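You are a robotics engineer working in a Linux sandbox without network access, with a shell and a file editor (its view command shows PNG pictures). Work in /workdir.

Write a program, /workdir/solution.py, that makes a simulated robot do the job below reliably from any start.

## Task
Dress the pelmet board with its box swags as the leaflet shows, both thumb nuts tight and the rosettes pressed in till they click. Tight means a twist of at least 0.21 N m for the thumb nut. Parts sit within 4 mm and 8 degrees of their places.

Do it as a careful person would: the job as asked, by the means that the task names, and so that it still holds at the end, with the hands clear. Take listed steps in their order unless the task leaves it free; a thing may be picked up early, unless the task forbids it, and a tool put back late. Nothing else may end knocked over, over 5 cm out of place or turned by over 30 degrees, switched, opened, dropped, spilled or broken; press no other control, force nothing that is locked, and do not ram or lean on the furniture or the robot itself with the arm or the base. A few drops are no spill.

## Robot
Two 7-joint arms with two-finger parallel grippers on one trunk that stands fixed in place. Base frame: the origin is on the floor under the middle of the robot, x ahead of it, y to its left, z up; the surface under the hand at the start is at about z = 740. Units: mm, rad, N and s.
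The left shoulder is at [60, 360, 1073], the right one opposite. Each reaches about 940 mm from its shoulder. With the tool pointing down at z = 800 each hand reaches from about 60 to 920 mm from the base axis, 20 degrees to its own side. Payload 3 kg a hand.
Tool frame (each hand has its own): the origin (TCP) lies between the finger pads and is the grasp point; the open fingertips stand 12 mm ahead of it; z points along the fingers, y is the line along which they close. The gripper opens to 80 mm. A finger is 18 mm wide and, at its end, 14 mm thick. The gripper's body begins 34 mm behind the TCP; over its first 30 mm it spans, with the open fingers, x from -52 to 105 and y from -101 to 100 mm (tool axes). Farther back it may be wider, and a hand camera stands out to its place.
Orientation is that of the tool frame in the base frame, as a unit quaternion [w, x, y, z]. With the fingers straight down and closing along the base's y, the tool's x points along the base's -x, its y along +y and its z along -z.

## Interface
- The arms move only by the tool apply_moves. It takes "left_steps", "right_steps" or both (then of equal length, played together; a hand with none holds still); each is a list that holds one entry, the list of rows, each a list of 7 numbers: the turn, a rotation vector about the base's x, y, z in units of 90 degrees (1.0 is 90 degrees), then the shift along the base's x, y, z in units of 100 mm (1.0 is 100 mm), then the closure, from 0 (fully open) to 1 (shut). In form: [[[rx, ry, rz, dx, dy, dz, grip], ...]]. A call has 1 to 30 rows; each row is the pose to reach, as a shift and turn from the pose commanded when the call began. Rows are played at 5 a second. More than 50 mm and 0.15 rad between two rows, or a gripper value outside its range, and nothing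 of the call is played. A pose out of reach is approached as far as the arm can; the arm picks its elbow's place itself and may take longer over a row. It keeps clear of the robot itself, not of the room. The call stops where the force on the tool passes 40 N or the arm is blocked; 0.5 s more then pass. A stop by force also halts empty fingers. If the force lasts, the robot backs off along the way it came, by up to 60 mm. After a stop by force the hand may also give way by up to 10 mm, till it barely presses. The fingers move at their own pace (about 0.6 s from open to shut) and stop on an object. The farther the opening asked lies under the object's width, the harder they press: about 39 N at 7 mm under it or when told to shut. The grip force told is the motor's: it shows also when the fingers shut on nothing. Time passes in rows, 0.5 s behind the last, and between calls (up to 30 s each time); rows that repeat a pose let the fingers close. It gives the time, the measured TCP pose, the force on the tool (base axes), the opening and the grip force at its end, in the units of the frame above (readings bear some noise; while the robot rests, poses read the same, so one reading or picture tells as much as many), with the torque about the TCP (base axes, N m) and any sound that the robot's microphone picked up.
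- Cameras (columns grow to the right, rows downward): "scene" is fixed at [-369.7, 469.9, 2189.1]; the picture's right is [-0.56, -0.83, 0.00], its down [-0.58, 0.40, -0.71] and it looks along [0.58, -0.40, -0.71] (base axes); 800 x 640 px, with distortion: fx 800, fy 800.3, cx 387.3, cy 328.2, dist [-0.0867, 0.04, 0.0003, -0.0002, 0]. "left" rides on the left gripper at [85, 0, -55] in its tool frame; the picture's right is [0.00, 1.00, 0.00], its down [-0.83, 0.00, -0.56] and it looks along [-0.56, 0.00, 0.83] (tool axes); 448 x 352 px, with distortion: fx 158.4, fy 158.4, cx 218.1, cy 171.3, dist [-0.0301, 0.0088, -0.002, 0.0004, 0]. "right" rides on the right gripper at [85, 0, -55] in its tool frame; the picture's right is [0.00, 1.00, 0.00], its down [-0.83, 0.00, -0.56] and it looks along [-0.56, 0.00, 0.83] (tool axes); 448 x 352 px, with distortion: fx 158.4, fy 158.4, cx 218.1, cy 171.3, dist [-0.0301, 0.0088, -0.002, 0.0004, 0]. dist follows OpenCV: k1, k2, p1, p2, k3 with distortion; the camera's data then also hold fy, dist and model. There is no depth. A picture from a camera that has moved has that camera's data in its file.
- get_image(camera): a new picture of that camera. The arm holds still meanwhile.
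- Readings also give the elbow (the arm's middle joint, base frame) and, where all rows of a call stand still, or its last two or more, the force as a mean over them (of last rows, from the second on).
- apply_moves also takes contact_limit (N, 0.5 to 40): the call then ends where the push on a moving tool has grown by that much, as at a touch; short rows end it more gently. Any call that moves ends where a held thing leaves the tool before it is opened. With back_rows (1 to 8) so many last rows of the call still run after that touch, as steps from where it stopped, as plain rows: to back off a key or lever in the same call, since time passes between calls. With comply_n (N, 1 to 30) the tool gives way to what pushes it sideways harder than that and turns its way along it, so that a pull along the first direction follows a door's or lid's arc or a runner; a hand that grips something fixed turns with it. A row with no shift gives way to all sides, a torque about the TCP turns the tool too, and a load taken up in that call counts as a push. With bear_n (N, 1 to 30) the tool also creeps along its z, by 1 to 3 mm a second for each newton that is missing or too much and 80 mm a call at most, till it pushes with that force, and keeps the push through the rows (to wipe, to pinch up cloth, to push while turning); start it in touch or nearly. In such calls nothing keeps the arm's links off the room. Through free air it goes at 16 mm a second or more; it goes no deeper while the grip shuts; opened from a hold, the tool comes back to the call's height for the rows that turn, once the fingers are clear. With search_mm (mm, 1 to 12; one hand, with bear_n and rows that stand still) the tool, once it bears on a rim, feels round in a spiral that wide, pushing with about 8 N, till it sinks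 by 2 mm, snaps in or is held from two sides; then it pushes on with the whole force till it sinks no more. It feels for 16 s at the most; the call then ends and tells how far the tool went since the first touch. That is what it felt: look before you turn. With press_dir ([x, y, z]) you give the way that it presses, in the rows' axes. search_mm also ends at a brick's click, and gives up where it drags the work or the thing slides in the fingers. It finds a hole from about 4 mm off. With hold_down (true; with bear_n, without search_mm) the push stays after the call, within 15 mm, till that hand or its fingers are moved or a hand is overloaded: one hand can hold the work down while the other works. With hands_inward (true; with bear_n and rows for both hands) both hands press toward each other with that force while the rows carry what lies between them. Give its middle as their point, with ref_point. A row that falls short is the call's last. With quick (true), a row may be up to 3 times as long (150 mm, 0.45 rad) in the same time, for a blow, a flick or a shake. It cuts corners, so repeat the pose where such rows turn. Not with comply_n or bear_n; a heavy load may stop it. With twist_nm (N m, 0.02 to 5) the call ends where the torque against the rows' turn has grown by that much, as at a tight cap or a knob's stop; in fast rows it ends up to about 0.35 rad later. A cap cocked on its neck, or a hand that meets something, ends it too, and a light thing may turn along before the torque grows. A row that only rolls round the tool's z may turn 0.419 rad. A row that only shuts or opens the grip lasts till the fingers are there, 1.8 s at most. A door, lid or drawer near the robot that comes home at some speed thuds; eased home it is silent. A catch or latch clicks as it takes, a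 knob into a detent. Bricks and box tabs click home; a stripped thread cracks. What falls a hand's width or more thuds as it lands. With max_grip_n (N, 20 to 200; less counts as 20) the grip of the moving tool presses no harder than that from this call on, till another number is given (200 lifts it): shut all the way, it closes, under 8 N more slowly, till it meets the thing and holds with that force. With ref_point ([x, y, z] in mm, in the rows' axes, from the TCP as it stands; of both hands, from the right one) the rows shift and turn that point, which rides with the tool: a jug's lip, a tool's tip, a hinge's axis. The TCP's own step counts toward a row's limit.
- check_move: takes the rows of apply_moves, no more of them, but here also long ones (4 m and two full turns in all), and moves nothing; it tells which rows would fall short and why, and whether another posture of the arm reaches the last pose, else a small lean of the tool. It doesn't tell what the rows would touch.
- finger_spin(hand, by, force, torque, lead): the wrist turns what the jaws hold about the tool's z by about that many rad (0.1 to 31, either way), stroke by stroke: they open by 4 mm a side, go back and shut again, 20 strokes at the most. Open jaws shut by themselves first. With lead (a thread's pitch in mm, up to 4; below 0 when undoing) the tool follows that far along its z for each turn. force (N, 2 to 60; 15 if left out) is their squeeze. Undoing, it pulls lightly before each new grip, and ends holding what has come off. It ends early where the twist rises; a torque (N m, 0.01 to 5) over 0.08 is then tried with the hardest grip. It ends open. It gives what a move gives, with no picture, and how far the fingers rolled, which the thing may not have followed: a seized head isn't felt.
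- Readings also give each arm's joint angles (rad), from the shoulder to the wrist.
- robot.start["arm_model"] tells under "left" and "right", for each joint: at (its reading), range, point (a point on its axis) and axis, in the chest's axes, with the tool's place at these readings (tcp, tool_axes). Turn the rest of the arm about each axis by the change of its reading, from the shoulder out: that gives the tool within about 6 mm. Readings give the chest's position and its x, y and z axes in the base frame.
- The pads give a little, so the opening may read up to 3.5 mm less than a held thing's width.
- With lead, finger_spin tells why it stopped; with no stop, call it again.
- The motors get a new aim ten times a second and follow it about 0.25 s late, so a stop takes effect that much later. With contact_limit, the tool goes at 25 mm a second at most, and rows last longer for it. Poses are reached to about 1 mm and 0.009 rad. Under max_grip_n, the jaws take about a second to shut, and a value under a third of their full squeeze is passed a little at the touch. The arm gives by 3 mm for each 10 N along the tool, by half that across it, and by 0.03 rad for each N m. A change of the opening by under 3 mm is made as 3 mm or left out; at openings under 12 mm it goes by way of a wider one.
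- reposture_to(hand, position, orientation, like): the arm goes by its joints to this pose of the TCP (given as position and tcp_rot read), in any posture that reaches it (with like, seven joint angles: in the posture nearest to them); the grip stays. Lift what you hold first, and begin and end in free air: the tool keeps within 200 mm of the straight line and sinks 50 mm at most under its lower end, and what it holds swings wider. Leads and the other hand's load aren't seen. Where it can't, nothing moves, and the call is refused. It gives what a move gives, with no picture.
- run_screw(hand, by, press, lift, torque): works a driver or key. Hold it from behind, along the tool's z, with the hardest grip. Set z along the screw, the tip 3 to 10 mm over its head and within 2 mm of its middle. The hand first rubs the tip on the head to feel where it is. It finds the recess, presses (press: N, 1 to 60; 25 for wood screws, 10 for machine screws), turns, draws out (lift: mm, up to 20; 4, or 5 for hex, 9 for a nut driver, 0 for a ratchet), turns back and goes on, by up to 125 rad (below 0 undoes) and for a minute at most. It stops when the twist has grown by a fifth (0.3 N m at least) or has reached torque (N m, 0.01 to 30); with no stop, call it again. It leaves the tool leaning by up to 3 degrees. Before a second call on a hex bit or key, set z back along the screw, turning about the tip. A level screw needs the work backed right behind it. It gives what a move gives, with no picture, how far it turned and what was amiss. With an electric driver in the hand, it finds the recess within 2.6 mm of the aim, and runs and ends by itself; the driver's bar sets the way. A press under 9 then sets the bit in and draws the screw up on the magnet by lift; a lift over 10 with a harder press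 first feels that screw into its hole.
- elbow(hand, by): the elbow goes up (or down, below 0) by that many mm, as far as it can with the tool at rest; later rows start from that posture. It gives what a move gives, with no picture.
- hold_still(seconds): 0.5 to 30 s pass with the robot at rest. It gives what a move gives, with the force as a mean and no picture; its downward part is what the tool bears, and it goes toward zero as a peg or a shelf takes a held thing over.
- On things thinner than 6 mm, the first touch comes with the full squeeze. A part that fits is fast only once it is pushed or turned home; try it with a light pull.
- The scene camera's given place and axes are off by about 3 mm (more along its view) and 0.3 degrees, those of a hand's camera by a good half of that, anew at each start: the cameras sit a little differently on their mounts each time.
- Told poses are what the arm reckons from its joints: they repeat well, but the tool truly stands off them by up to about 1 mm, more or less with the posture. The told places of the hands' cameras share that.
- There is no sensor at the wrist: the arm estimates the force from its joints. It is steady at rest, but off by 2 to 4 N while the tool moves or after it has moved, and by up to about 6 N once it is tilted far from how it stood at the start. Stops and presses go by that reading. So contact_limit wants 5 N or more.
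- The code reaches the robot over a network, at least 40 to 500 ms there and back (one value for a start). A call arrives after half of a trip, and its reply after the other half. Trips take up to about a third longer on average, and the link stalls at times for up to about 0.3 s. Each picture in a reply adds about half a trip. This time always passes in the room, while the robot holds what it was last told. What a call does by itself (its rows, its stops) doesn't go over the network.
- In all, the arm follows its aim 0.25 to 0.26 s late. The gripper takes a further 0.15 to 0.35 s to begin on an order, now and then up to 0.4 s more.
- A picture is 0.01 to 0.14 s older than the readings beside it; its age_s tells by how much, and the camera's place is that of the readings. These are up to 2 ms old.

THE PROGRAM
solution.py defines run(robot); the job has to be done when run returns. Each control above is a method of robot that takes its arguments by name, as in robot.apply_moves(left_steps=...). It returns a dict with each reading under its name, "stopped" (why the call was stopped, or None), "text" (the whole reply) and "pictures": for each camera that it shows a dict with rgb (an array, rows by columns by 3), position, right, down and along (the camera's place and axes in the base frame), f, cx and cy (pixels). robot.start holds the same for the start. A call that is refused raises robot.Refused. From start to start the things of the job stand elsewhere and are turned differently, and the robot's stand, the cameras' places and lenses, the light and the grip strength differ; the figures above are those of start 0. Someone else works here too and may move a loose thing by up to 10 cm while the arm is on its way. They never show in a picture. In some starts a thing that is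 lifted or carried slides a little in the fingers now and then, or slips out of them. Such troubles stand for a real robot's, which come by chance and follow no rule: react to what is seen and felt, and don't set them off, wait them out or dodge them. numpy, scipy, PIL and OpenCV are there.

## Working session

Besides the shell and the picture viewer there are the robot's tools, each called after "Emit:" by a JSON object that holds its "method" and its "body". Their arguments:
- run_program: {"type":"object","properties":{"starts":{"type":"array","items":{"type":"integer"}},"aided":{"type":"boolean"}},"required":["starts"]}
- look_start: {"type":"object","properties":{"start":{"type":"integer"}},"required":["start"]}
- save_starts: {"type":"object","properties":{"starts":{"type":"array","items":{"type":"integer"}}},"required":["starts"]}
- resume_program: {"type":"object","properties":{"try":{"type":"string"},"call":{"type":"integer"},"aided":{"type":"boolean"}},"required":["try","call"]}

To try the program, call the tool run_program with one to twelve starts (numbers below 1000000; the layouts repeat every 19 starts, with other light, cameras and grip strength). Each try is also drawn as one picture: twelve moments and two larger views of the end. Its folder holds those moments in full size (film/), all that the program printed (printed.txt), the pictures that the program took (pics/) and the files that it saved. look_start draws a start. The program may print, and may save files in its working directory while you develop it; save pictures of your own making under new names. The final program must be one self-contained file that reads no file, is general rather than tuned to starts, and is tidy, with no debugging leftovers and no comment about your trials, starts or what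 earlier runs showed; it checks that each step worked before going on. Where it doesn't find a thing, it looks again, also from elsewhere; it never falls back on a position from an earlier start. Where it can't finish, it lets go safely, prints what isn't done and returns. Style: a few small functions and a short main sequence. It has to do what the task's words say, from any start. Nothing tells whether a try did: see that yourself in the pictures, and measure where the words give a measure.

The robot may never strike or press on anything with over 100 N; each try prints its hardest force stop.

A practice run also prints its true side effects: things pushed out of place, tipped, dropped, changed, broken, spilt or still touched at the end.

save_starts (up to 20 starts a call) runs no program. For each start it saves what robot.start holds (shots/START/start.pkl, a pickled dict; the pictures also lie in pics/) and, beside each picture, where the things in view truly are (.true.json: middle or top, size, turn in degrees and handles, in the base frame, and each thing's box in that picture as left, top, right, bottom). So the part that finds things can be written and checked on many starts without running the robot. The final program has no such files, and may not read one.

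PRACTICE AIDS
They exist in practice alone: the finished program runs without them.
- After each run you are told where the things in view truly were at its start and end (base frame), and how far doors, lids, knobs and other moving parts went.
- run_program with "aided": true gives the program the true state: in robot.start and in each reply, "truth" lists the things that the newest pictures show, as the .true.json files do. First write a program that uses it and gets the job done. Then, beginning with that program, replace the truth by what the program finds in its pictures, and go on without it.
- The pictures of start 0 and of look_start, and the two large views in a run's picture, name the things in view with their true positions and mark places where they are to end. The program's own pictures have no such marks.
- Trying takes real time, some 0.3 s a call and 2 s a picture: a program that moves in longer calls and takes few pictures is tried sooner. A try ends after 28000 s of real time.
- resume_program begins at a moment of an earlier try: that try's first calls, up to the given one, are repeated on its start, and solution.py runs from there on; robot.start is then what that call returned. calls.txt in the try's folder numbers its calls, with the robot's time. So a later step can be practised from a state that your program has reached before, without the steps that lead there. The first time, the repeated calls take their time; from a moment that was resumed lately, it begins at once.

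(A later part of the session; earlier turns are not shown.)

```bash
cd /workdir; ls; cat dev/build.sh; wc -l src/*.py
```

```text
dev
pics
runs
shots
solution.py
src
src_ctx10_start
src_ctx11_start
src_ctx12_start
src_ctx13_start
src_ctx14_start
src_ctx15_start
src_ctx16_start
src_ctx17_start
src_ctx7_start
start0
view
#!/bin/sh
cd /workdir; cat src/p1.py src/p1b.py src/p2.py src/p2b.py src/p2c.py src/p2d.py src/p3.py src/p4.py src/p5.py src/p6.py > solution.py
for f in "$@"; do cat dev/$f.py >> solution.py; done
python3 -c "import ast;ast.parse(open('/workdir/solution.py').read())" && wc -l solution.py
   79 src/p1.py
   99 src/p1b.py
  113 src/p2.py
   27 src/p2b.py
  127 src/p2c.py
   96 src/p2d.py
  197 src/p3.py
  275 src/p4.py
  184 src/p5.py
  371 src/p6.py
 1568 total
```

```bash
cd /workdir; cat src/p6.py
```

```text
# ---------------------------------------------------------------- the steps

FRONT_X = -125        # the strip is gripped with its holes this far before the pegs
NUT_ROW_X = -195      # nuts that lie in its way wait this far before the pegs
ASIDES = (0, 0), (-1.2, 0), (0, -1.1), (0, 1.1), (1.2, 0)
THREAD_LEAD, THREAD_RUN = 1.25, 7.3
NUT_GRIP, NUT_WIDTH = pose(z=2.3) @ DOWN, 29
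ROSETTE_WIDTH = 12.2  # of its arm
TORQUES = 0.4, 0.4, 0.4, 0.4, 0.3, 0.3    # N m, call by call; a weak grip slips below the higher one


def plate_grips(bench, kind):
    """Across the plate's depth, beside the stud that stands behind a swag; or leaning, for a long reach."""
    plate = kind.shape[0].points
    centre, (depth, length, _) = plate[:, 0].mean(), np.ptp(plate, axis=0)
    aside = 24 if kind is SWAG else 0
    grips = [Grip(arm, pose(centre, aside * arm.side, 5, yaw=-90 * arm.side) @ DOWN, depth) for arm in bench.arms]
    if kind is BELL:
        grips += bench.for_both(pose(centre + 4, 0, 6, yaw=180, pitch=-25) @ DOWN, length)
    return grips


def unrack(bench, kind, lookouts, seat):
    """Takes a swag, tail or bell off its rack and along the front of the board, no higher than it has to go."""
    part, = bench.find(kind, lookouts)
    grip = bench.choose(plate_grips(bench, kind), part, seat)
    part = home_in(grip.arm, kind, part, raised(grip.tool, 45))
    load, side = Load(kind, part, grip), np.sign(bench.local(part)[1])
    if kind is BELL:
        route = [part @ pose(-80, 0, 25), seat @ pose(-70, 0, 10)]
    elif kind is SWAG:
        route = [part @ pose(-6, y * side, 25) for y in (0, -190)]
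    else:
        route = [part @ pose(-52, 0, 25)]
    load.carry(raised(part, 22), *route)
    return load


def hang(bench, kind, y, lookouts):
    """Hangs a swag, tail or bell on the two pegs around y."""
    def locate(view):
        pegs = fit(view, peg_shape([peg for peg in PEG_YS if abs(peg - y) < 40]), bench.board, FIXED)
        return (pegs.pose if pegs.shares.max() > 0.6 else bench.board) @ pose(0, y, PLATE_SEAT)

    seat = bench.board @ pose(0, y, PLATE_SEAT)
    before = seat @ pose(-42, 0, 26)
    try:
        load = unrack(bench, kind, lookouts, seat)
        load.carry(before)
    except Lost:
        load = retrieve(bench, kind, plate_grips(bench, kind), before)
    seat = load.put_on(locate, engage=11, span=18)
    load.release()
    check_placed(load.arm, kind, seat)
    bench.placed.append((kind, seat))


def see_nut(arm, nut, stand):
    """Which way up a nut lies (None if it leans on something), and its pose."""
    for kind in NUT, UPTURNED_NUT:
        with suppress(Lost):
            return kind, home_in(arm, kind, nut, stand)
    if arm.look().tint(carry(nut, [0.5 * NUT_DISC.points]), 'gilt').mean() < 0.3:
        raise Lost('the thumb nut is not where it was')
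    return None, nut


def grip_nut(bench, nut, place, near):
    """Grips a nut with the hand turned clear of everything; in a corner leaning, beside a batten by the upper rim."""
    def room(nuts, tool, shallow):
        way_down = [clearance(hand(80), raised(nuts @ tool @ pose(z=-WAY_IN), z), obstacles) for z in range(0, 240, 40)]
        return np.min([clearance(hand(NUT_WIDTH), raised(nuts @ tool, 5 * shallow), obstacles), *way_down], axis=0)

    arm, obstacles = bench.choose(bench.for_both(NUT_GRIP), nut, place).arm, bench.obstacles(near)[1:]
    for shallow, lean in product((False, True), (0, 12, 24)):
        tool = pose(z=6 * shallow + lean / 15 - 4.7, pitch=-lean) @ pose(z=7) @ DOWN
        nuts = bench.board @ pose(*bench.local(nut)) @ [pose(yaw=yaw) for yaw in sorted(range(-90, 91, 10), key=abs)]
        free = room(nuts, tool, shallow).clip(0, 8)
        if free.max() > 3:
            kind, nut = see_nut(arm, nuts[free.argmax()], tool @ pose(z=-WAY_IN))
            if room(nut[None], tool, shallow) > 1.5:
                return Load(kind or NUT, nut, Grip(arm, tool, NUT_WIDTH, loose=not kind), touch=shallow or not kind)
    raise Trouble('the thumb nut lies out of reach')


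def clear_nuts(bench, strip):
    """Moves the nuts out of the way of the strip, and of the hand that draws and grips it."""
    strip_y = bench.local(strip)[1]
    for _ in range(TRIES):
        nuts = bench.find(NUT, TABLE_LOOKOUTS, 2)
        blocking = [nut for nut in nuts if bench.local(nut)[0] < bench.local(strip)[0]
                    and (bench.local(nut)[0] > NUT_ROW_X + 12 or abs(bench.local(nut)[1] - strip_y) < 100)]
        if not blocking:
            return
        nut, y = blocking[0], bench.local(blocking[0])[1]
        near = [(STRIP, strip)] + [(NUT, other) for other in nuts if other is not nut]
        if abs(y) > 150 and not bench.placed:
            near += [(SWAG, swag) for swag in bench.find(SWAG, rack_lookouts(np.sign(y)))]
        places = bench.board @ [pose(NUT_ROW_X, strip_y + 125 * side, NUT.rest) for side in SIDES]
        gripped = NUT.body + [carry(NUT_GRIP, solid) for solid in hand(NUT_WIDTH)]
        room = clearance(gripped, places, bodies(near)).clip(None, 8)
        place = places[np.argmin([distance(T, nut) for T in places] - 100 * room)]
        load = grip_nut(bench, nut, place, near)
        load.carry(raised(load.origin, 22), raised(place, 22))
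        load.set_down(place)
    raise Trouble('the nuts stay in the way of the strip')


def draw_forward(bench, strip):
    """Hooks the open fingers behind the strip and draws it along its battens."""
    arm, hook, *_ = bench.choose(bench.for_both(pose(13, 0, 9.4, pitch=-35) @ DOWN), strip)
    if bench.placed and clearance(hand(80), (strip @ pose(9, 0, 12) @ hook)[None], bodies(bench.placed)) < 2:
        raise Lost('the strip lies under the drapes')
    arm.open()
    strip = home_in(arm, STRIP, strip, pose(-50, 0, 65) @ DOWN)
    arm.move(strip @ pose(-25, 0, 20) @ hook, stride=20)
    arm.creep(strip @ pose(3, 0, 12) @ hook)
    arm.creep(strip @ pose(9) @ hook)
    end = bench.board @ pose(FRONT_X, bench.local(strip)[1], STRIP.rest)
    try:
        arm.move(end @ pose(5) @ hook, stride=4, contact_limit=20)
    finally:
        arm.move(arm.tool @ inv(hook) @ pose(3, 0, 20) @ hook, stride=10)
        arm.move(end @ pose(5, 0, 50) @ DOWN)


def level_strip(bench, strip):
    """Takes a strip that has tipped off its battens with a deep grip, and lays it back on them."""
    grip = strip_grip(bench)
    strip = home_in(grip.arm, STRIP, strip, pose(-12, 0, 40) @ grip.tool)
    load = Load(STRIP, strip, grip._replace(tool=raised(grip.tool, -9)))
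    place = bench.board @ pose(FRONT_X, np.clip(bench.local(strip)[1], -30, 30), STRIP.rest)
    load.carry(raised(strip, 18), raised(place, 18))
    load.set_down(place)


def free_strip(bench):
    """Brings the strip so far from the board that the hand can grip it under the hung parts."""
    for _ in range(TRIES):
        strip, = bench.find(STRIP, TABLE_LOOKOUTS)
        clear_nuts(bench, strip)
        short = bench.local(strip)[0] - FRONT_X
        if short < -4.5:
            level_strip(bench, strip)
        elif short > 3 or abs(heading(inv(bench.board) @ strip)) > 2.5:
            draw_forward(bench, strip)
        else:
            return strip
    raise Trouble('the strip does not come forward')


def strip_grip(bench):
    """Across the strip, off its middle so that the hand passes beside the bell."""
    grips = [Grip(arm, pose(-13, 60 * arm.side, 3.4, yaw=-90 * arm.side) @ DOWN, 52) for arm in bench.arms]
    return bench.choose(grips, bench.board @ pose(STUD_X, 0, STRIP_SEAT))


def survey(bench):
    """Finds the board and measures it again with the hand turned as for the strip. In depth, both looks count."""
    bench.find_board()
    arm, tool, *_ = strip_grip(bench)
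    arm.travel(bench.board @ pose(-10, 0, 70) @ tool)
    pegs = fit(arm.look(), peg_shape(PEG_YS), bench.board, FIXED[:5] + (0.5,))
    if np.sum(pegs.shares > 0.7) < 4:
        raise Trouble('the pegs are not to be seen')
    bench.board = pegs.pose @ pose(-bench.local(pegs.pose)[0] / 2)


def lay_strip(bench):
    """Threads the strip onto both studs, aiming a little aside after a miss, and lets it down."""
    seat = bench.board @ pose(STUD_X, 0, STRIP_SEAT)
    aims, before = (seat @ pose(*aside) for aside in ASIDES), seat @ pose(-20, 0, 42)
    try:
        strip, grip = free_strip(bench), strip_grip(bench)
        strip = home_in(grip.arm, STRIP, strip, pose(-12, 0, 40) @ grip.tool)
        load = Load(STRIP, strip, grip)
        load.carry(raised(strip, 22), strip @ pose(-8, 0, 35), seat @ pose(-160, 0, 42), before)
    except Lost:
        load = retrieve(bench, STRIP, [strip_grip(bench)], before)
    load.put_on(lambda view: next(aims), engage=26, span=STUD_Y)
    load.arm.sink(load.height_over(seat, 0) - 1, force=11)
    load.release()
    check_placed(load.arm, STRIP, seat)
    bench.placed.append((STRIP, seat))


def see_strip(bench, view):
    """The pose of the strip on its studs."""
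    strip = fit(view, strip_shape(stud=13.5), bench.board @ pose(STUD_X, 0, STRIP_SEAT), FIXED[:5] + (0.3,))
    if strip.shares[0] < 0.4:
        raise Trouble('the strip is not to be seen on the board')
    return strip.pose


def topple_nut(bench):
    """Pushes a nut that stands on its rim over onto its hub, if there is room for that. Returns its pose."""
    nut, = bench.find(STANDING_NUT, TABLE_LOOKOUTS)
    start, end = stroke = np.array([bench.board @ pose(*bench.local(nut @ pose(x, 0, 17))) @ DOWN for x in (-28, 8)])
    if clearance(hand(0), stroke, bench.obstacles()).min() < 0:
        return nut
    arm = bench.choose(bench.for_both(DOWN), nut).arm
    arm.travel(raised(start, 30))
    arm.open(0)
    arm.creep(start)
    arm.creep(end)
    return bench.find(NUT, TABLE_LOOKOUTS)[0]


def loose_nuts(bench):
    """The nuts on the table, from the front. One that has fallen onto the strip comes first."""
    nuts, wanted = [], 2 - bench.count(NUT)
    with suppress(Lost):
        nuts = sorted(bench.find(NUT, TABLE_LOOKOUTS + rack_lookouts(1, -1), wanted), key=lambda T: bench.local(T)[0])
    for side in SIDES:
        if len(nuts) < wanted:
            view = bench.look_out(-20, side * STUD_Y)
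            fits = search(view, NUT.shape, raised(bench.board, STRIP_SEAT + NUT_SEAT), (-30, 60), (-240, 240), [0])
            nuts[:0] = [nut.pose for nut in fits
                        if is_a(NUT, view, nut) and all(distance(nut.pose, T) > 20 for _, T in bench.placed)]
    return nuts or [topple_nut(bench)]


def turn_over(bench, load):
    """Passes an upturned nut to the other hand, which takes it from the other face and crosswise."""
    load.kind, load.held = NUT, load.held @ pose(z=-15, pitch=180, yaw=90)
    load.grip = load.grip._replace(tool=inv(load.held))
    return hand_over(load, Grip(bench.other(load.arm), NUT_GRIP, NUT_WIDTH))


def take_nut(bench, place):
    """Brings a nut to a place over the board, by way of the bare table. There it mends an awkward grip."""
    for _ in range(TRIES):
        nut, *others = loose_nuts(bench)
        load = grip_nut(bench, nut, place, [(NUT, other) for other in others])
        _, y, z = bench.local(nut)
        bare = load.arm.outward(bench.board @ pose(-150, y.clip(-60, 60), NUT.rest))
        first, aloft = pose(*-22 * load.arm.tool[:3, 2]) @ load.origin, z > 0 or abs(y) > 200
        foot = at_height(first, place[2, 3]) if aloft else raised(bare, 22)
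        load.carry(first, foot)
        if load.kind is UPTURNED_NUT:
            load.carry(at_height(foot, SWING_Z))
            turn_over(bench, load).lay_aside(bench.board)
        elif aloft or np.allclose(load.grip.tool, NUT_GRIP) and not load.grip.loose:
            load.carry(at_height(foot, place[2, 3]), place)
            return load
        else:
            load.set_down(bare)
    raise Trouble('the thumb nut cannot be gripped squarely')


def set_nut(bench, side):
    """Slips a nut over the plain end of a stud."""
    start = pose(0, side * STUD_Y, NUT_SEAT + THREAD_RUN)
    load = take_nut(bench, bench.board @ pose(STUD_X, 0, STRIP_SEAT + 28) @ start)
    seat = load.put_on(lambda view: see_strip(bench, view) @ start, engage=6)
    load.release()
    check_placed(load.arm, NUT, seat)
    bench.placed.append((NUT, raised(seat, -THREAD_RUN)))


def tighten(bench, side):
    """Spins the nut down its stud, stroke by stroke, till the wrist feels it tight."""
    seat = bench.board @ pose(STUD_X, side * STUD_Y, STRIP_SEAT + NUT_SEAT)
    arm = bench.choose(bench.for_both(NUT_GRIP), seat).arm
    arm.open(46)
    arm.travel(raised(seat @ NUT_GRIP, 50))
    view = arm.look()
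    nut = max((fit(view, NUT.shape, raised(seat, height), SEATED) for height in (0, THREAD_RUN)),
              key=lambda found: found.shares.mean())
    if not is_a(NUT, view, nut):
        raise Trouble('the thumb nut is not on its stud')
    axis = bench.board @ pose(*bench.local(nut.pose)) @ NUT_GRIP
    arm.creep(axis)
    for torque in TORQUES:
        stopped = arm.call('finger_spin', hand=arm.name, by=31, lead=THREAD_LEAD, torque=torque, force=15)
        arm.closure = 1 - arm.opening / 80
        if stopped:
            break
        arm.move(at_height(axis, arm.tool[2, 3]))
    check_placed(arm, NUT, seat)
    if 'torque' not in str(stopped):
        raise Trouble('the thumb nut does not get tight')


def set_rosette(bench, side):
    """Takes a rosette by its arm and sets its peg into a square hole of the strip."""
    socket = pose(SOCKET_X, side * SOCKET_Y, ROSETTE_SEAT)
    seat = bench.board @ pose(STUD_X, 0, STRIP_SEAT) @ socket
    before = seat @ pose(-10, -30 * side, 40)
    tools = [pose(1.8, 0, -2.8, pitch=lean) @ pose(z=12) @ DOWN for lean in (0, -6)]
    try:
        stored = bench.find(ROSETTE, rack_lookouts(-1, 1), 2 - bench.count(ROSETTE))
        part = max(stored, key=lambda T: distance(T, bench.board))
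        grip = bench.choose([grip for tool in tools for grip in bench.for_both(tool, ROSETTE_WIDTH)], part, seat)
        load = Load(ROSETTE, home_in(grip.arm, ROSETTE, part, raised(grip.tool, 50)), grip, touch=True)
        slant = [at_height(part @ pose(-way, -way * np.sign(bench.local(part)[1])), before[2, 3]) for way in (110, 170)]
        load.carry(raised(part, 22), raised(part, 80), *slant, before @ pose(-115), before)
    except Lost:
        load = retrieve(bench, ROSETTE, bench.for_both(pose(-29, 0, 1) @ DOWN, ROSETTE_WIDTH), before)
    bench.sounds.clear()
    seat = load.put_on(lambda view: see_strip(bench, view) @ socket, engage=10)
    load.release()
    drooping = [seat @ pose(-14, 0, -3, pitch=-angle) @ pose(14, 0, 3) for angle in (7, 14, 21)]    # till it is pressed
    check_placed(load.arm, ROSETTE, seat, *drooping)
    bench.placed.append((ROSETTE, seat))


def press_rosette(bench, side):
    """Presses on the rosette's arm with the shut fingertips, ever harder, till it clicks."""
    if bench.clicked():
        return
    seat = bench.board @ pose(STUD_X + SOCKET_X, side * SOCKET_Y, STRIP_SEAT + ROSETTE_SEAT)
    arm, tips, *_ = bench.choose(bench.for_both(pose(z=12) @ DOWN), seat)
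    arm.travel(raised(seat @ tips, 30))
    arm.open(0)
    arm.creep(raised(seat @ tips, 12))
    arm.sink(15, force=5)
    for force in (12, 18, 27):
        if not bench.clicked():
            arm.bear(force)
    check_placed(arm, ROSETTE, seat)
    if not bench.clicked():
        raise Trouble('the rosette does not click in')


def attempt(step, bench, *arguments):
    """Does a step. Where that goes wrong, it puts down what is held and begins anew."""
    for tries_left in reversed(range(2 * TRIES)):
        try:
            return step(bench, *arguments)
        except Trouble as trouble:
            print(f'{trouble}; {tries_left} more tries')
            for arm in bench.arms:
                if arm.load:
                    with suppress(Trouble):
                        arm.load.put_back(bench.board)
            if not tries_left:
                raise


STEPS = [('finding the board', survey),
         ('drawing the strip forward', free_strip),
         ('the left swag', hang, SWAG, SWAG_Y, rack_lookouts(1)),
         ('the right swag', hang, SWAG, -SWAG_Y, rack_lookouts(-1)),
         ('the bell', hang, BELL, 0, rack_lookouts(1, -1)),
         ('the left tail', hang, TAILS[1], TAIL_Y, rack_lookouts(1)),
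         ('the right tail', hang, TAILS[-1], -TAIL_Y, rack_lookouts(-1)),
         ('the cover strip', lay_strip),
         ('the right thumb nut', set_nut, -1),
         ('tightening it', tighten, -1),
         ('the left thumb nut', set_nut, 1),
         ('tightening it', tighten, 1),
         ('the left rosette', set_rosette, 1),
         ('pressing it in', press_rosette, 1),
         ('the right rosette', set_rosette, -1),
         ('pressing it in', press_rosette, -1)]


def run(robot):
    bench = Bench(robot)
    for number, (_, step, *arguments) in enumerate(STEPS):
        try:
            attempt(step, bench, *arguments)
        except (Trouble, robot.Refused) as trouble:
            print(f'Gave up: {trouble}. Not done:', ', '.join(name for name, *_ in STEPS[number:]))
            break
    for arm in bench.arms:
        with suppress(Trouble, robot.Refused):
            arm.park()
```

```bash
cd /workdir; cat src/p3.py src/p4.py
```

```text
# ---------------------------------------------------------------- arms

DOWN = np.diag([-1.0, 1.0, -1.0, 1.0])    # fingers down, closing along y, the camera nearest the robot
SAFE_Z = LEDGE_Z + 110                    # from here up, hand and load clear everything on the bench
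LEAST_REACH, EASY_REACH = 235, 700        # from shoulder to wrist
NEAREST = 320                             # from shoulder to tool, in plan
GIVE = 0.3                                # mm that the arm yields for each newton


class Trouble(Exception):
    """A step did not work."""


class Lost(Trouble):
    """A part does not lie as it was stored."""


class Arm:
    """One arm with its gripper and camera."""

    def __init__(self, robot, name, sounds):
        self.robot, self.name, self.side, self.sounds = robot, name, 1 if name == 'left' else -1, sounds
        start = robot.start
        self.model, self.chest = start['arm_model'][name], framed(start['chest position'], start['chest axes'])
        self.shoulder = carry(self.chest, self.model['point'])[0]
        self.tip = framed(self.model['tcp'], self.model['tool_axes'])
        self.closure, self.load, self.wary, self.eye_errors = 0.0, None, False, []
        self.read(start)
        self.picture = start['pictures'][name]
        self.mount = inv(camera_pose(self.picture)) @ self.tool

    def read(self, reply):
        self.reply, self.opening, self.angles = reply, reply[self.name + '_opening'], reply[self.name + '_joint angles']
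        self.tool = pose(*reply[self.name + '_position'])
        self.tool[:3, :3] = Rotation.from_quat(np.roll(reply[self.name + '_tcp_rot'], -1)).as_matrix()
        self.sounds.append(str(reply.get('heard')))

    def call(self, control, **arguments):
        self.read(getattr(self.robot, control)(**arguments))
        return self.reply.get('stopped')

    def stretch(self, goal):
        """How far the wrist has to be from the shoulder for this pose of the tool."""
        wrist = goal[:3, 3] - 207 * goal[:3, 2] - self.shoulder
        along = wrist @ goal[:3, 2]
        return np.hypot(norm(wrist - along * goal[:3, 2]) - 88, along)

    def tool_at(self, angles):
        T = self.chest
        for point, axis, turn in zip(self.model['point'], self.model['axis'], angles - self.model['at']):
            joint = np.eye(4)
            joint[:3, :3] = cv2.Rodrigues(turn * np.array(axis))[0]
            joint[:3, 3] = point - joint[:3, :3] @ point
            T = T @ joint
        return T @ self.tip

    def posture(self, goal, last=None):
        """Joint angles that reach a pose with ease, close to the last ones if these are given; or None."""
        def miss(angles):
            return np.r_[((self.tool_at(angles) - goal)[:3] * (50, 50, 50, 1)).ravel(), 0.3 * (angles - home)[:6]]

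        home, (low, high) = self.model['at'], np.transpose(self.model['range'])
        for seed in [last] if last else [home[:6] + [roll] for roll in (-2.2, 0.6)]:
            if LEAST_REACH < self.stretch(goal) < EASY_REACH + 10:
                found = least_squares(miss, seed, bounds=(low + 0.2, high - 0.2), max_nfev=40)
                flipped = abs(found.x[2]) > 1 or last and abs(found.x - last)[::2].max() > 1.1
                if norm(found.fun[:12]) < 0.5 and not flipped:
                    return found.x.tolist()

    def reaches(self, *goals):
        """Whether it can go from one of the poses to the next without changing its posture much."""
        angles = None
        return all(angles := self.posture(goal, angles) for goal in goals)

    def view(self):
        """The last picture. The open pads in it show how the camera really sits."""
        if self.opening > 79.5:
            plain, along = View(self.picture), np.array(self.picture['along'])
            seeds = [pose(*depth * along) @ self.tool @ pose(*self.eye_error()) for depth in (0, -6, 6, -12, 12)]
            pads = max((fit(plain, OPEN_PADS, seed, SHIFTED) for seed in seeds), key=lambda found: found.shares.sum())
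            if pads.shares.min() > 0.45:
                self.eye_errors.append((inv(self.tool) @ pads.pose)[:3, 3])
        pads = [carry(self.tool, finger) for finger in fingers(self.opening)]
        return View(self.picture, -self.tool[:3, :3] @ self.eye_error(), pads)

    def eye_error(self):
        return np.median(self.eye_errors, axis=0) if self.eye_errors else np.zeros(3)

    def look(self):
        self.picture = self.robot.get_image(camera=self.name)['pictures'][self.name]
        self.tool = camera_pose(self.picture) @ self.mount
        return self.view()

    def shift(self, shift=(0, 0, 0), turn=(0, 0, 0), rows=1, **options):
        """One straight move from the commanded pose; returns why it was stopped, if it was."""
        whole = np.r_[np.divide(turn, 90), np.divide(shift, 100)]
        path = [(whole * min(row / rows, 1)).tolist() + [self.closure] for row in range(1, rows + 2)]
        return self.call('apply_moves', **{self.name + '_steps': [path]}, **options)

    def move(self, goal, stride=40, **options):
        """Goes straight to a pose. Once it has run into something, it always feels its way."""
        if self.wary:
            options.setdefault('contact_limit', 20)
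        for _ in range(2):
            shift, turn = gap(self.tool, goal)
            rows = int(max(norm(shift) / stride, norm(turn) / 7)) + 1
            legs = rows // 29 + 1
            for _ in range(legs):
                if stopped := self.shift(shift / legs, turn / legs, rows // legs + (legs > 1), **options):
                    self.wary |= 'passed its limit' in stopped
                    raise Trouble(stopped.split(';')[0])
            if distance(self.tool, goal) < 6:
                return
        raise Trouble(f'the {self.name} hand cannot reach')

    def swing(self, goal):
        """Goes by the joints, a stretch at a time, through free air to a pose that may be turned any way."""
        start, end = self.angles, self.posture(goal)
        if not end:
            return self.move(goal)
        lowest = min(self.tool[2, 3], goal[2, 3])
        path = np.linspace(start, end, int(abs(np.subtract(end, start)).max()) + 2)[1:]
        for angles, T in zip(path, [*map(self.tool_at, path[:-1]), goal]):
            T = raised(T, max(lowest - T[2, 3], 0))
            turn = np.roll(Rotation.from_matrix(T[:3, :3]).as_quat(), 1)
            try:
                stopped = self.call('reposture_to', hand=self.name, position=T[:3, 3].tolist(),
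                                    orientation=turn.tolist(), like=angles.tolist())
            except self.robot.Refused:
                stopped = self.move(T)
            if stopped:
                raise Trouble(stopped.split(';')[0])

    def creep(self, goal, near=0):
        """A slow move close to things. A touch ends it, which is a trouble unless the goal is near."""
        try:
            self.move(goal, stride=5, contact_limit=10)
        except Trouble:
            if distance(self.tool, goal) > near:
                raise

    def settle(self, goal, lever=30):
        """Takes out the last half millimetre, also for points a lever's length from the fingers."""
        for _ in range(10):
            shift, turn = gap(self.tool, goal)
            if norm(shift[:2]) + lever * abs(np.radians(turn[2])) < 0.45:
                return
            self.shift(shift / 2, turn / 2)

    def sink(self, depth, force=7):
        """Goes down till it touches."""
        return self.shift((0, 0, -depth), rows=min(round(depth), 29), contact_limit=force)

    def bear(self, force, **options):
        """Presses straight down, then eases off."""
        if not self.shift(rows=8, bear_n=force, press_dir=[0, 0, -1], **options):
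            self.shift((0, 0, force * GIVE))

    def travel(self, goal):
        """Goes up, across and down. A half turn goes the way that keeps the camera on the arm's own side."""
        self.rise()
        over = self.above(goal)
        if self.tool[2, 2] > -0.8 or abs(self.angles[2]) > 1.3:
            self.swing(raised(over, 60))
        elif norm(gap(self.tool, over)[1]) > 135:
            self.move(self.tool @ pose(yaw=self.side * (90 if self.camera_is_near() else -90)))
        self.move(over)
        if distance(over, goal) > 0:
            self.move(goal, stride=30, contact_limit=20)

    def outward(self, T):
        """The pose, moved far enough from the shoulder for the elbow to fold."""
        out = T[:2, 3] - self.shoulder[:2]
        return pose(*out * max(NEAREST / norm(out) - 1, 0)) @ T

    def above(self, T):
        return at_height(self.outward(T), max(SAFE_Z, T[2, 3]))

    def camera_is_near(self):
        return self.tool[:2, 0] @ (self.tool[:2, 3] - self.shoulder[:2]) < 0

    def rise(self):
        if self.tool[2, 3] < SAFE_Z - 5:
            self.move(self.above(self.tool))

    def park(self):
        goal = pose(*self.shoulder + (340, 200 * self.side, 110)) @ DOWN
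        if distance(self.tool, goal) > 10:
            self.travel(goal)

    def open(self, opening=80):
        closure = max(1 - opening / 80, 0.0)
        if closure != self.closure:
            self.closure = closure
            self.shift()


# ---------------------------------------------------------------- the bench

TRIES = 4
TABLE_LOOKOUTS = [(-130, 0), (-130, 110), (-130, -110), (-60, 0)]

Grip = namedtuple('Grip', 'arm tool width loose', defaults=[False])    # tool: its pose in the frame of the part


def rack_lookouts(*sides):
    return [(x, side * y) for x, y in ((-60, 400), (-130, 330), (-40, 520)) for side in sides]


class Bench:
    """Both arms, what is known of the things on the bench, and the search for stored parts."""

    def __init__(self, robot):
        self.sounds = []
        self.arms = [Arm(robot, name, self.sounds) for name in ('right', 'left')]
        self.board, self.racks, self.placed = None, [], []

    def local(self, T):
        return (inv(self.board) @ T)[:3, 3]

    def count(self, kind):
        return sum(other is kind for other, _ in self.placed)

    def clicked(self):
        return any('snap' in sound for sound in self.sounds)

    def other(self, arm):
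        return self.arms[arm is self.arms[0]]

    def obstacles(self, parts=()):
        """The solids of the bench, of the parts in place and of further parts, each a kind and a pose."""
        return [carry(self.board, solid) for solid in FIXTURES] + self.racks + bodies([*self.placed, *parts])

    def for_both(self, tool, width=0):
        return [Grip(arm, tool, width) for arm in self.arms]

    def choose(self, grips, *places):
        """The first of the nearer arm's grips that reaches all places easily. The other arm makes way."""
        def effort(grip):
            return (max(EASY_REACH, *(grip.arm.stretch(T @ grip.tool) for T in places)),
                    max(norm(T[:3, 3] - grip.arm.shoulder) for T in places))

        grip = min(grips, key=effort)
        self.other(grip.arm).park()
        return grip

    def look_from(self, place):
        arm = self.choose(self.for_both(DOWN), place).arm
        arm.open()
        arm.travel(place @ DOWN)
        return arm.look()

    def first_views(self):
        yield from [arm.view() for arm in self.arms]
        for yaw in (0, -45, 45, -90, 90):
            yield self.look_from(pose(yaw=yaw) @ pose(520, 0, SAFE_Z + 140))

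    def find_board(self):
        """Finds the long red strip from afar, then the row of pegs behind it."""
        level = pose(z=LEDGE_Z + STRIP.rest)
        for view in self.first_views():
            strip = search(view, STRIP.shape[:1], level, (-200, 900), (-900, 900), np.arange(-90, 90, 3), cell=5)[0]
            if strip.shares[0] < 0.7:
                continue
            near = at_height(strip.pose, LEDGE_Z)
            if near[:2, 0] @ near[:2, 3] < 0:
                near = near @ pose(-26, yaw=180)
            for x in (30, -30):
                view = self.look_from(near @ pose(x, 0, 130))
                pegs = search(view, peg_shape(PEG_YS), near, (-40, 260), (-160, 160), np.arange(-30, 31))[0]
                if pegs.shares.mean() > 0.7:
                    self.board = pegs.pose
                    return
        raise Trouble('the board is not to be seen')

    def look_out(self, x, y):
        return self.look_from(self.board @ pose(x, y, 150 if abs(y) > 250 else 110))

    def spot(self, kind, view, y):
        """Poses of the stored parts of a kind that a view from that far along the board shows."""
        area = ((-260, -25), (y - 300, y + 300)) if abs(y) < 250 else ((-300, 150), np.sign(y) * np.r_[250, 700])
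        fits = search(view, kind.shape, raised(self.board, kind.rest), *area, kind.yaws)
        found = [part.pose for part in fits if is_a(kind, view, part)][:1 if kind is STRIP else 2]
        self.racks += [carry(part, solid) for part in found for solid in kind.rack]
        return found

    def find(self, kind, lookouts, count=1):
        """Poses of the stored parts of a kind; looks from one place after another till it sees enough."""
        found = []
        for x, y in lookouts:
            found = max(self.spot(kind, self.look_out(x, y), y), found, key=len)
            if len(found) >= count:
                break
        if not found:
            raise Lost(f'no {kind.name} is to be seen')
        return found[:count]


def bodies(parts):
    return [carry(T, solid) for kind, T in parts for solid in kind.body]


def is_a(kind, view, part):
    """Whether a fit is good. From above, a tail looks much like the bell, and wood much like brass."""
    outline, (rim, *marks) = kind.shape[0], part.shares
    if kind is BELL and fit(view, TAILS[1].shape, part.pose, LYING).shares[0] > rim:
        return False
    if outline.colour == 'gold' and view.tint(carry(part.pose, [0.7 * outline.points]), 'gilt').mean() < 0.5:
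        return False
    if kind is STRIP or kind is STANDING_NUT:
        return rim > 0.5
    return rim > 0.45 and rim + (np.mean(marks) - 0.1 if kind is ROSETTE else min(marks)) > 1.15


def home_in(arm, kind, part, stand):
    """Looks at a part from close by (stand: the tool's pose in its frame) till it is seen to lie still."""
    arm.travel(part @ stand)
    for _ in range(TRIES):
        view = arm.look()
        close = fit(view, kind.shape, part, LYING)
        if not is_a(kind, view, close):
            break
        if distance(close.pose, part) < 4:
            return close.pose
        part = close.pose
        arm.creep(part @ stand)
    raise Lost(f'the {kind.name} is not where it was')


def check_placed(arm, kind, *seats):
    """Rises from a part that it has let go, and sees whether that sits in one of the given poses."""
    arm.move(raised(arm.tool, 45), stride=15)
    view = arm.look()
    for seat in seats:
        placed = fit(view, kind.shape, seat, SEATED)
        if placed.shares[:3].mean() > 0.45 and distance(placed.pose, seat) < 3:
            return
    raise Trouble(f'the {kind.name} does not sit in its place')


# ---------------------------------------------------------------- a part in the hand

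SLIDES = [pose()] + [slide for side in SIDES for slide in (
    pose(pitch=6 * side), pose(5 * side), pose(z=5 * side), pose(pitch=12 * side), pose(yaw=6 * side))]


class Load:
    """Grips a part from close by. It then knows how that lies in the fingers, and the way it has come."""

    def __init__(self, kind, part, grip, touch=False):
        self.kind, self.origin, self.route, self.grip = kind, part, [], grip
        self.arm, self.held = grip.arm, inv(grip.tool)
        self.arm.open(grip.width + PLAY)
        self.arm.creep(raised(self.goal(part), 6 * touch), near=7 if grip.loose else 3)
        if touch:
            self.arm.sink(12, force=5)
        self.held[::2, 3] = (inv(self.arm.tool) @ part)[::2, 3]
        self.arm.open(0)
        self.arm.load = self
        if not self.in_fingers():
            self.release(PLAY)
            self.arm.move(self.arm.tool @ pose(z=-WAY_IN), stride=15)
            raise Lost(f'the fingers missed the {kind.name}')

    def in_fingers(self):
        width, opening = self.grip.width, self.arm.opening
        if self.grip.loose:
            return opening > 1
        return (width / 3 if self.kind is ROSETTE else 0.75 * width - 4) < opening < width + 8

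    def squeezed(self):
        """The part as it is in the fingers: the soft rosette gives."""
        squash = min(self.arm.opening / self.grip.width, 1) if self.kind is ROSETTE else 1
        change = inv(self.held) @ np.diag([1, squash, 1, 1]) @ self.held
        return self.kind._replace(shape=moved(change, self.kind.shape))

    def goal(self, place):
        """The tool's pose that brings the part to a place."""
        return place @ inv(self.held)

    def carry(self, *places, **options):
        """Takes the part along a route, the first leg slowly."""
        for place in places:
            self.arm.move(self.goal(place), stride=35 if self.route else 5, **options)
            self.route.append(place)

    def swing(self, place):
        """Turns the part over in free air, from where there is no straight way back."""
        self.arm.swing(self.goal(place))
        self.origin, self.route = None, [place]

    def release(self, play=9):
        self.arm.load = None
        self.arm.open(max(self.grip.width, self.arm.opening) + play)

    def set_down(self, place):
        self.arm.move(raised(self.goal(place), 16), stride=10, contact_limit=10)
        self.let_go()

    def let_go(self):
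        self.arm.sink(29)
        self.release()
        self.arm.move(self.arm.tool @ pose(z=-30), stride=15)

    def put_back(self, board):
        """Takes the part back the way it came, as far as there is one."""
        if not self.in_fingers():
            return self.release()
        for place in reversed(self.route):
            self.arm.move(self.goal(place), stride=25)
        if self.origin is None:
            return self.lay_aside(board)
        self.set_down(self.origin)

    def lay_aside(self, board):
        """From high up, lays a small part before the board, and a large one at the end of the table."""
        over = board @ pose(-135, 50, 280) @ DOWN
        if self.kind.cloth is not None or not self.arm.reaches(over):
            over = board @ pose(-70, 530 * self.arm.side, 280, yaw=65 * self.arm.side) @ pose(pitch=-35) @ DOWN
        self.arm.swing(over)
        with suppress(Trouble):
            self.arm.creep(at_height(over, board[2, 3] + TABLE_Z + 20))
        self.release()
        self.arm.move(self.arm.tool @ pose(z=-30), stride=15)

    def measure(self, view):
        """Sees how the part lies in the fingers now. A hint of a slide is trusted less than the grip."""
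        tool, shape, fits = self.arm.tool, moved(self.held, self.squeezed().shape), []
        for slide in SLIDES if self.in_fingers() else ():
            fits.append(fit(view, shape, tool @ slide, HELD))
            best = max(fits, key=lambda found: found.shares.sum())
            rim, *marks = best.shares
            if rim > 0.4 and rim + max(marks) > 1.3 or rim + sum(marks) > (1.35 if self.kind is ROSETTE else 1.75):
                slide = norm(carry(best.pose, shape[0].points) - carry(tool, shape[0].points), axis=1).max()
                if slide < 2.5 and self.kind is not STRIP:
                    best = fit(view, shape, tool, FIRM)
                self.held = inv(tool) @ best.pose @ self.held
                return
        raise Trouble(f'the {self.kind.name} is no longer as it was gripped')

    def height_over(self, seat, span):
        """Of the higher one of two points a span to either side of the origin."""
        return carry(inv(seat) @ self.arm.tool @ self.held, box([0], (-span, span)))[:, 2].max()

    def put_on(self, locate, engage, span=0):
        """Measures part and seat from the route's end and lowers the part, which engages that far over its seat."""
        arm = self.arm
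        for _ in range(1 + TRIES):
            view = arm.look()
            self.measure(view)
            seat = locate(view)
            arm.move(raised(self.goal(seat), engage + 8), stride=10, contact_limit=10)
            arm.move(raised(self.goal(seat), engage + 3), stride=3)
            arm.settle(raised(self.goal(seat), engage + 3), 4 + 1.5 * span)
            if self.lower(seat, engage, span):
                return seat
            arm.move(raised(self.goal(seat), engage + 12), stride=5)
            if self.kind is not STRIP:    # one of its holes may still be on a stud
                arm.move(self.goal(self.route[-1]), stride=15)
        raise Trouble(f'the {self.kind.name} does not go on')

    def lower(self, seat, engage, span):
        """Lowers the part, feeling round for the way where it rests on a rim. Returns whether it went on."""
        level = engage - 7 if self.kind is STRIP else -3
        self.arm.sink(self.height_over(seat, 0) - level, force=11)
        if self.kind is not STRIP and self.height_over(seat, 0) > 3.5:
            self.arm.bear(8, search_mm=3)
        if span:
            self.measure(self.arm.look())
        return self.height_over(seat, span) < max(level, 0) + 3.5
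```

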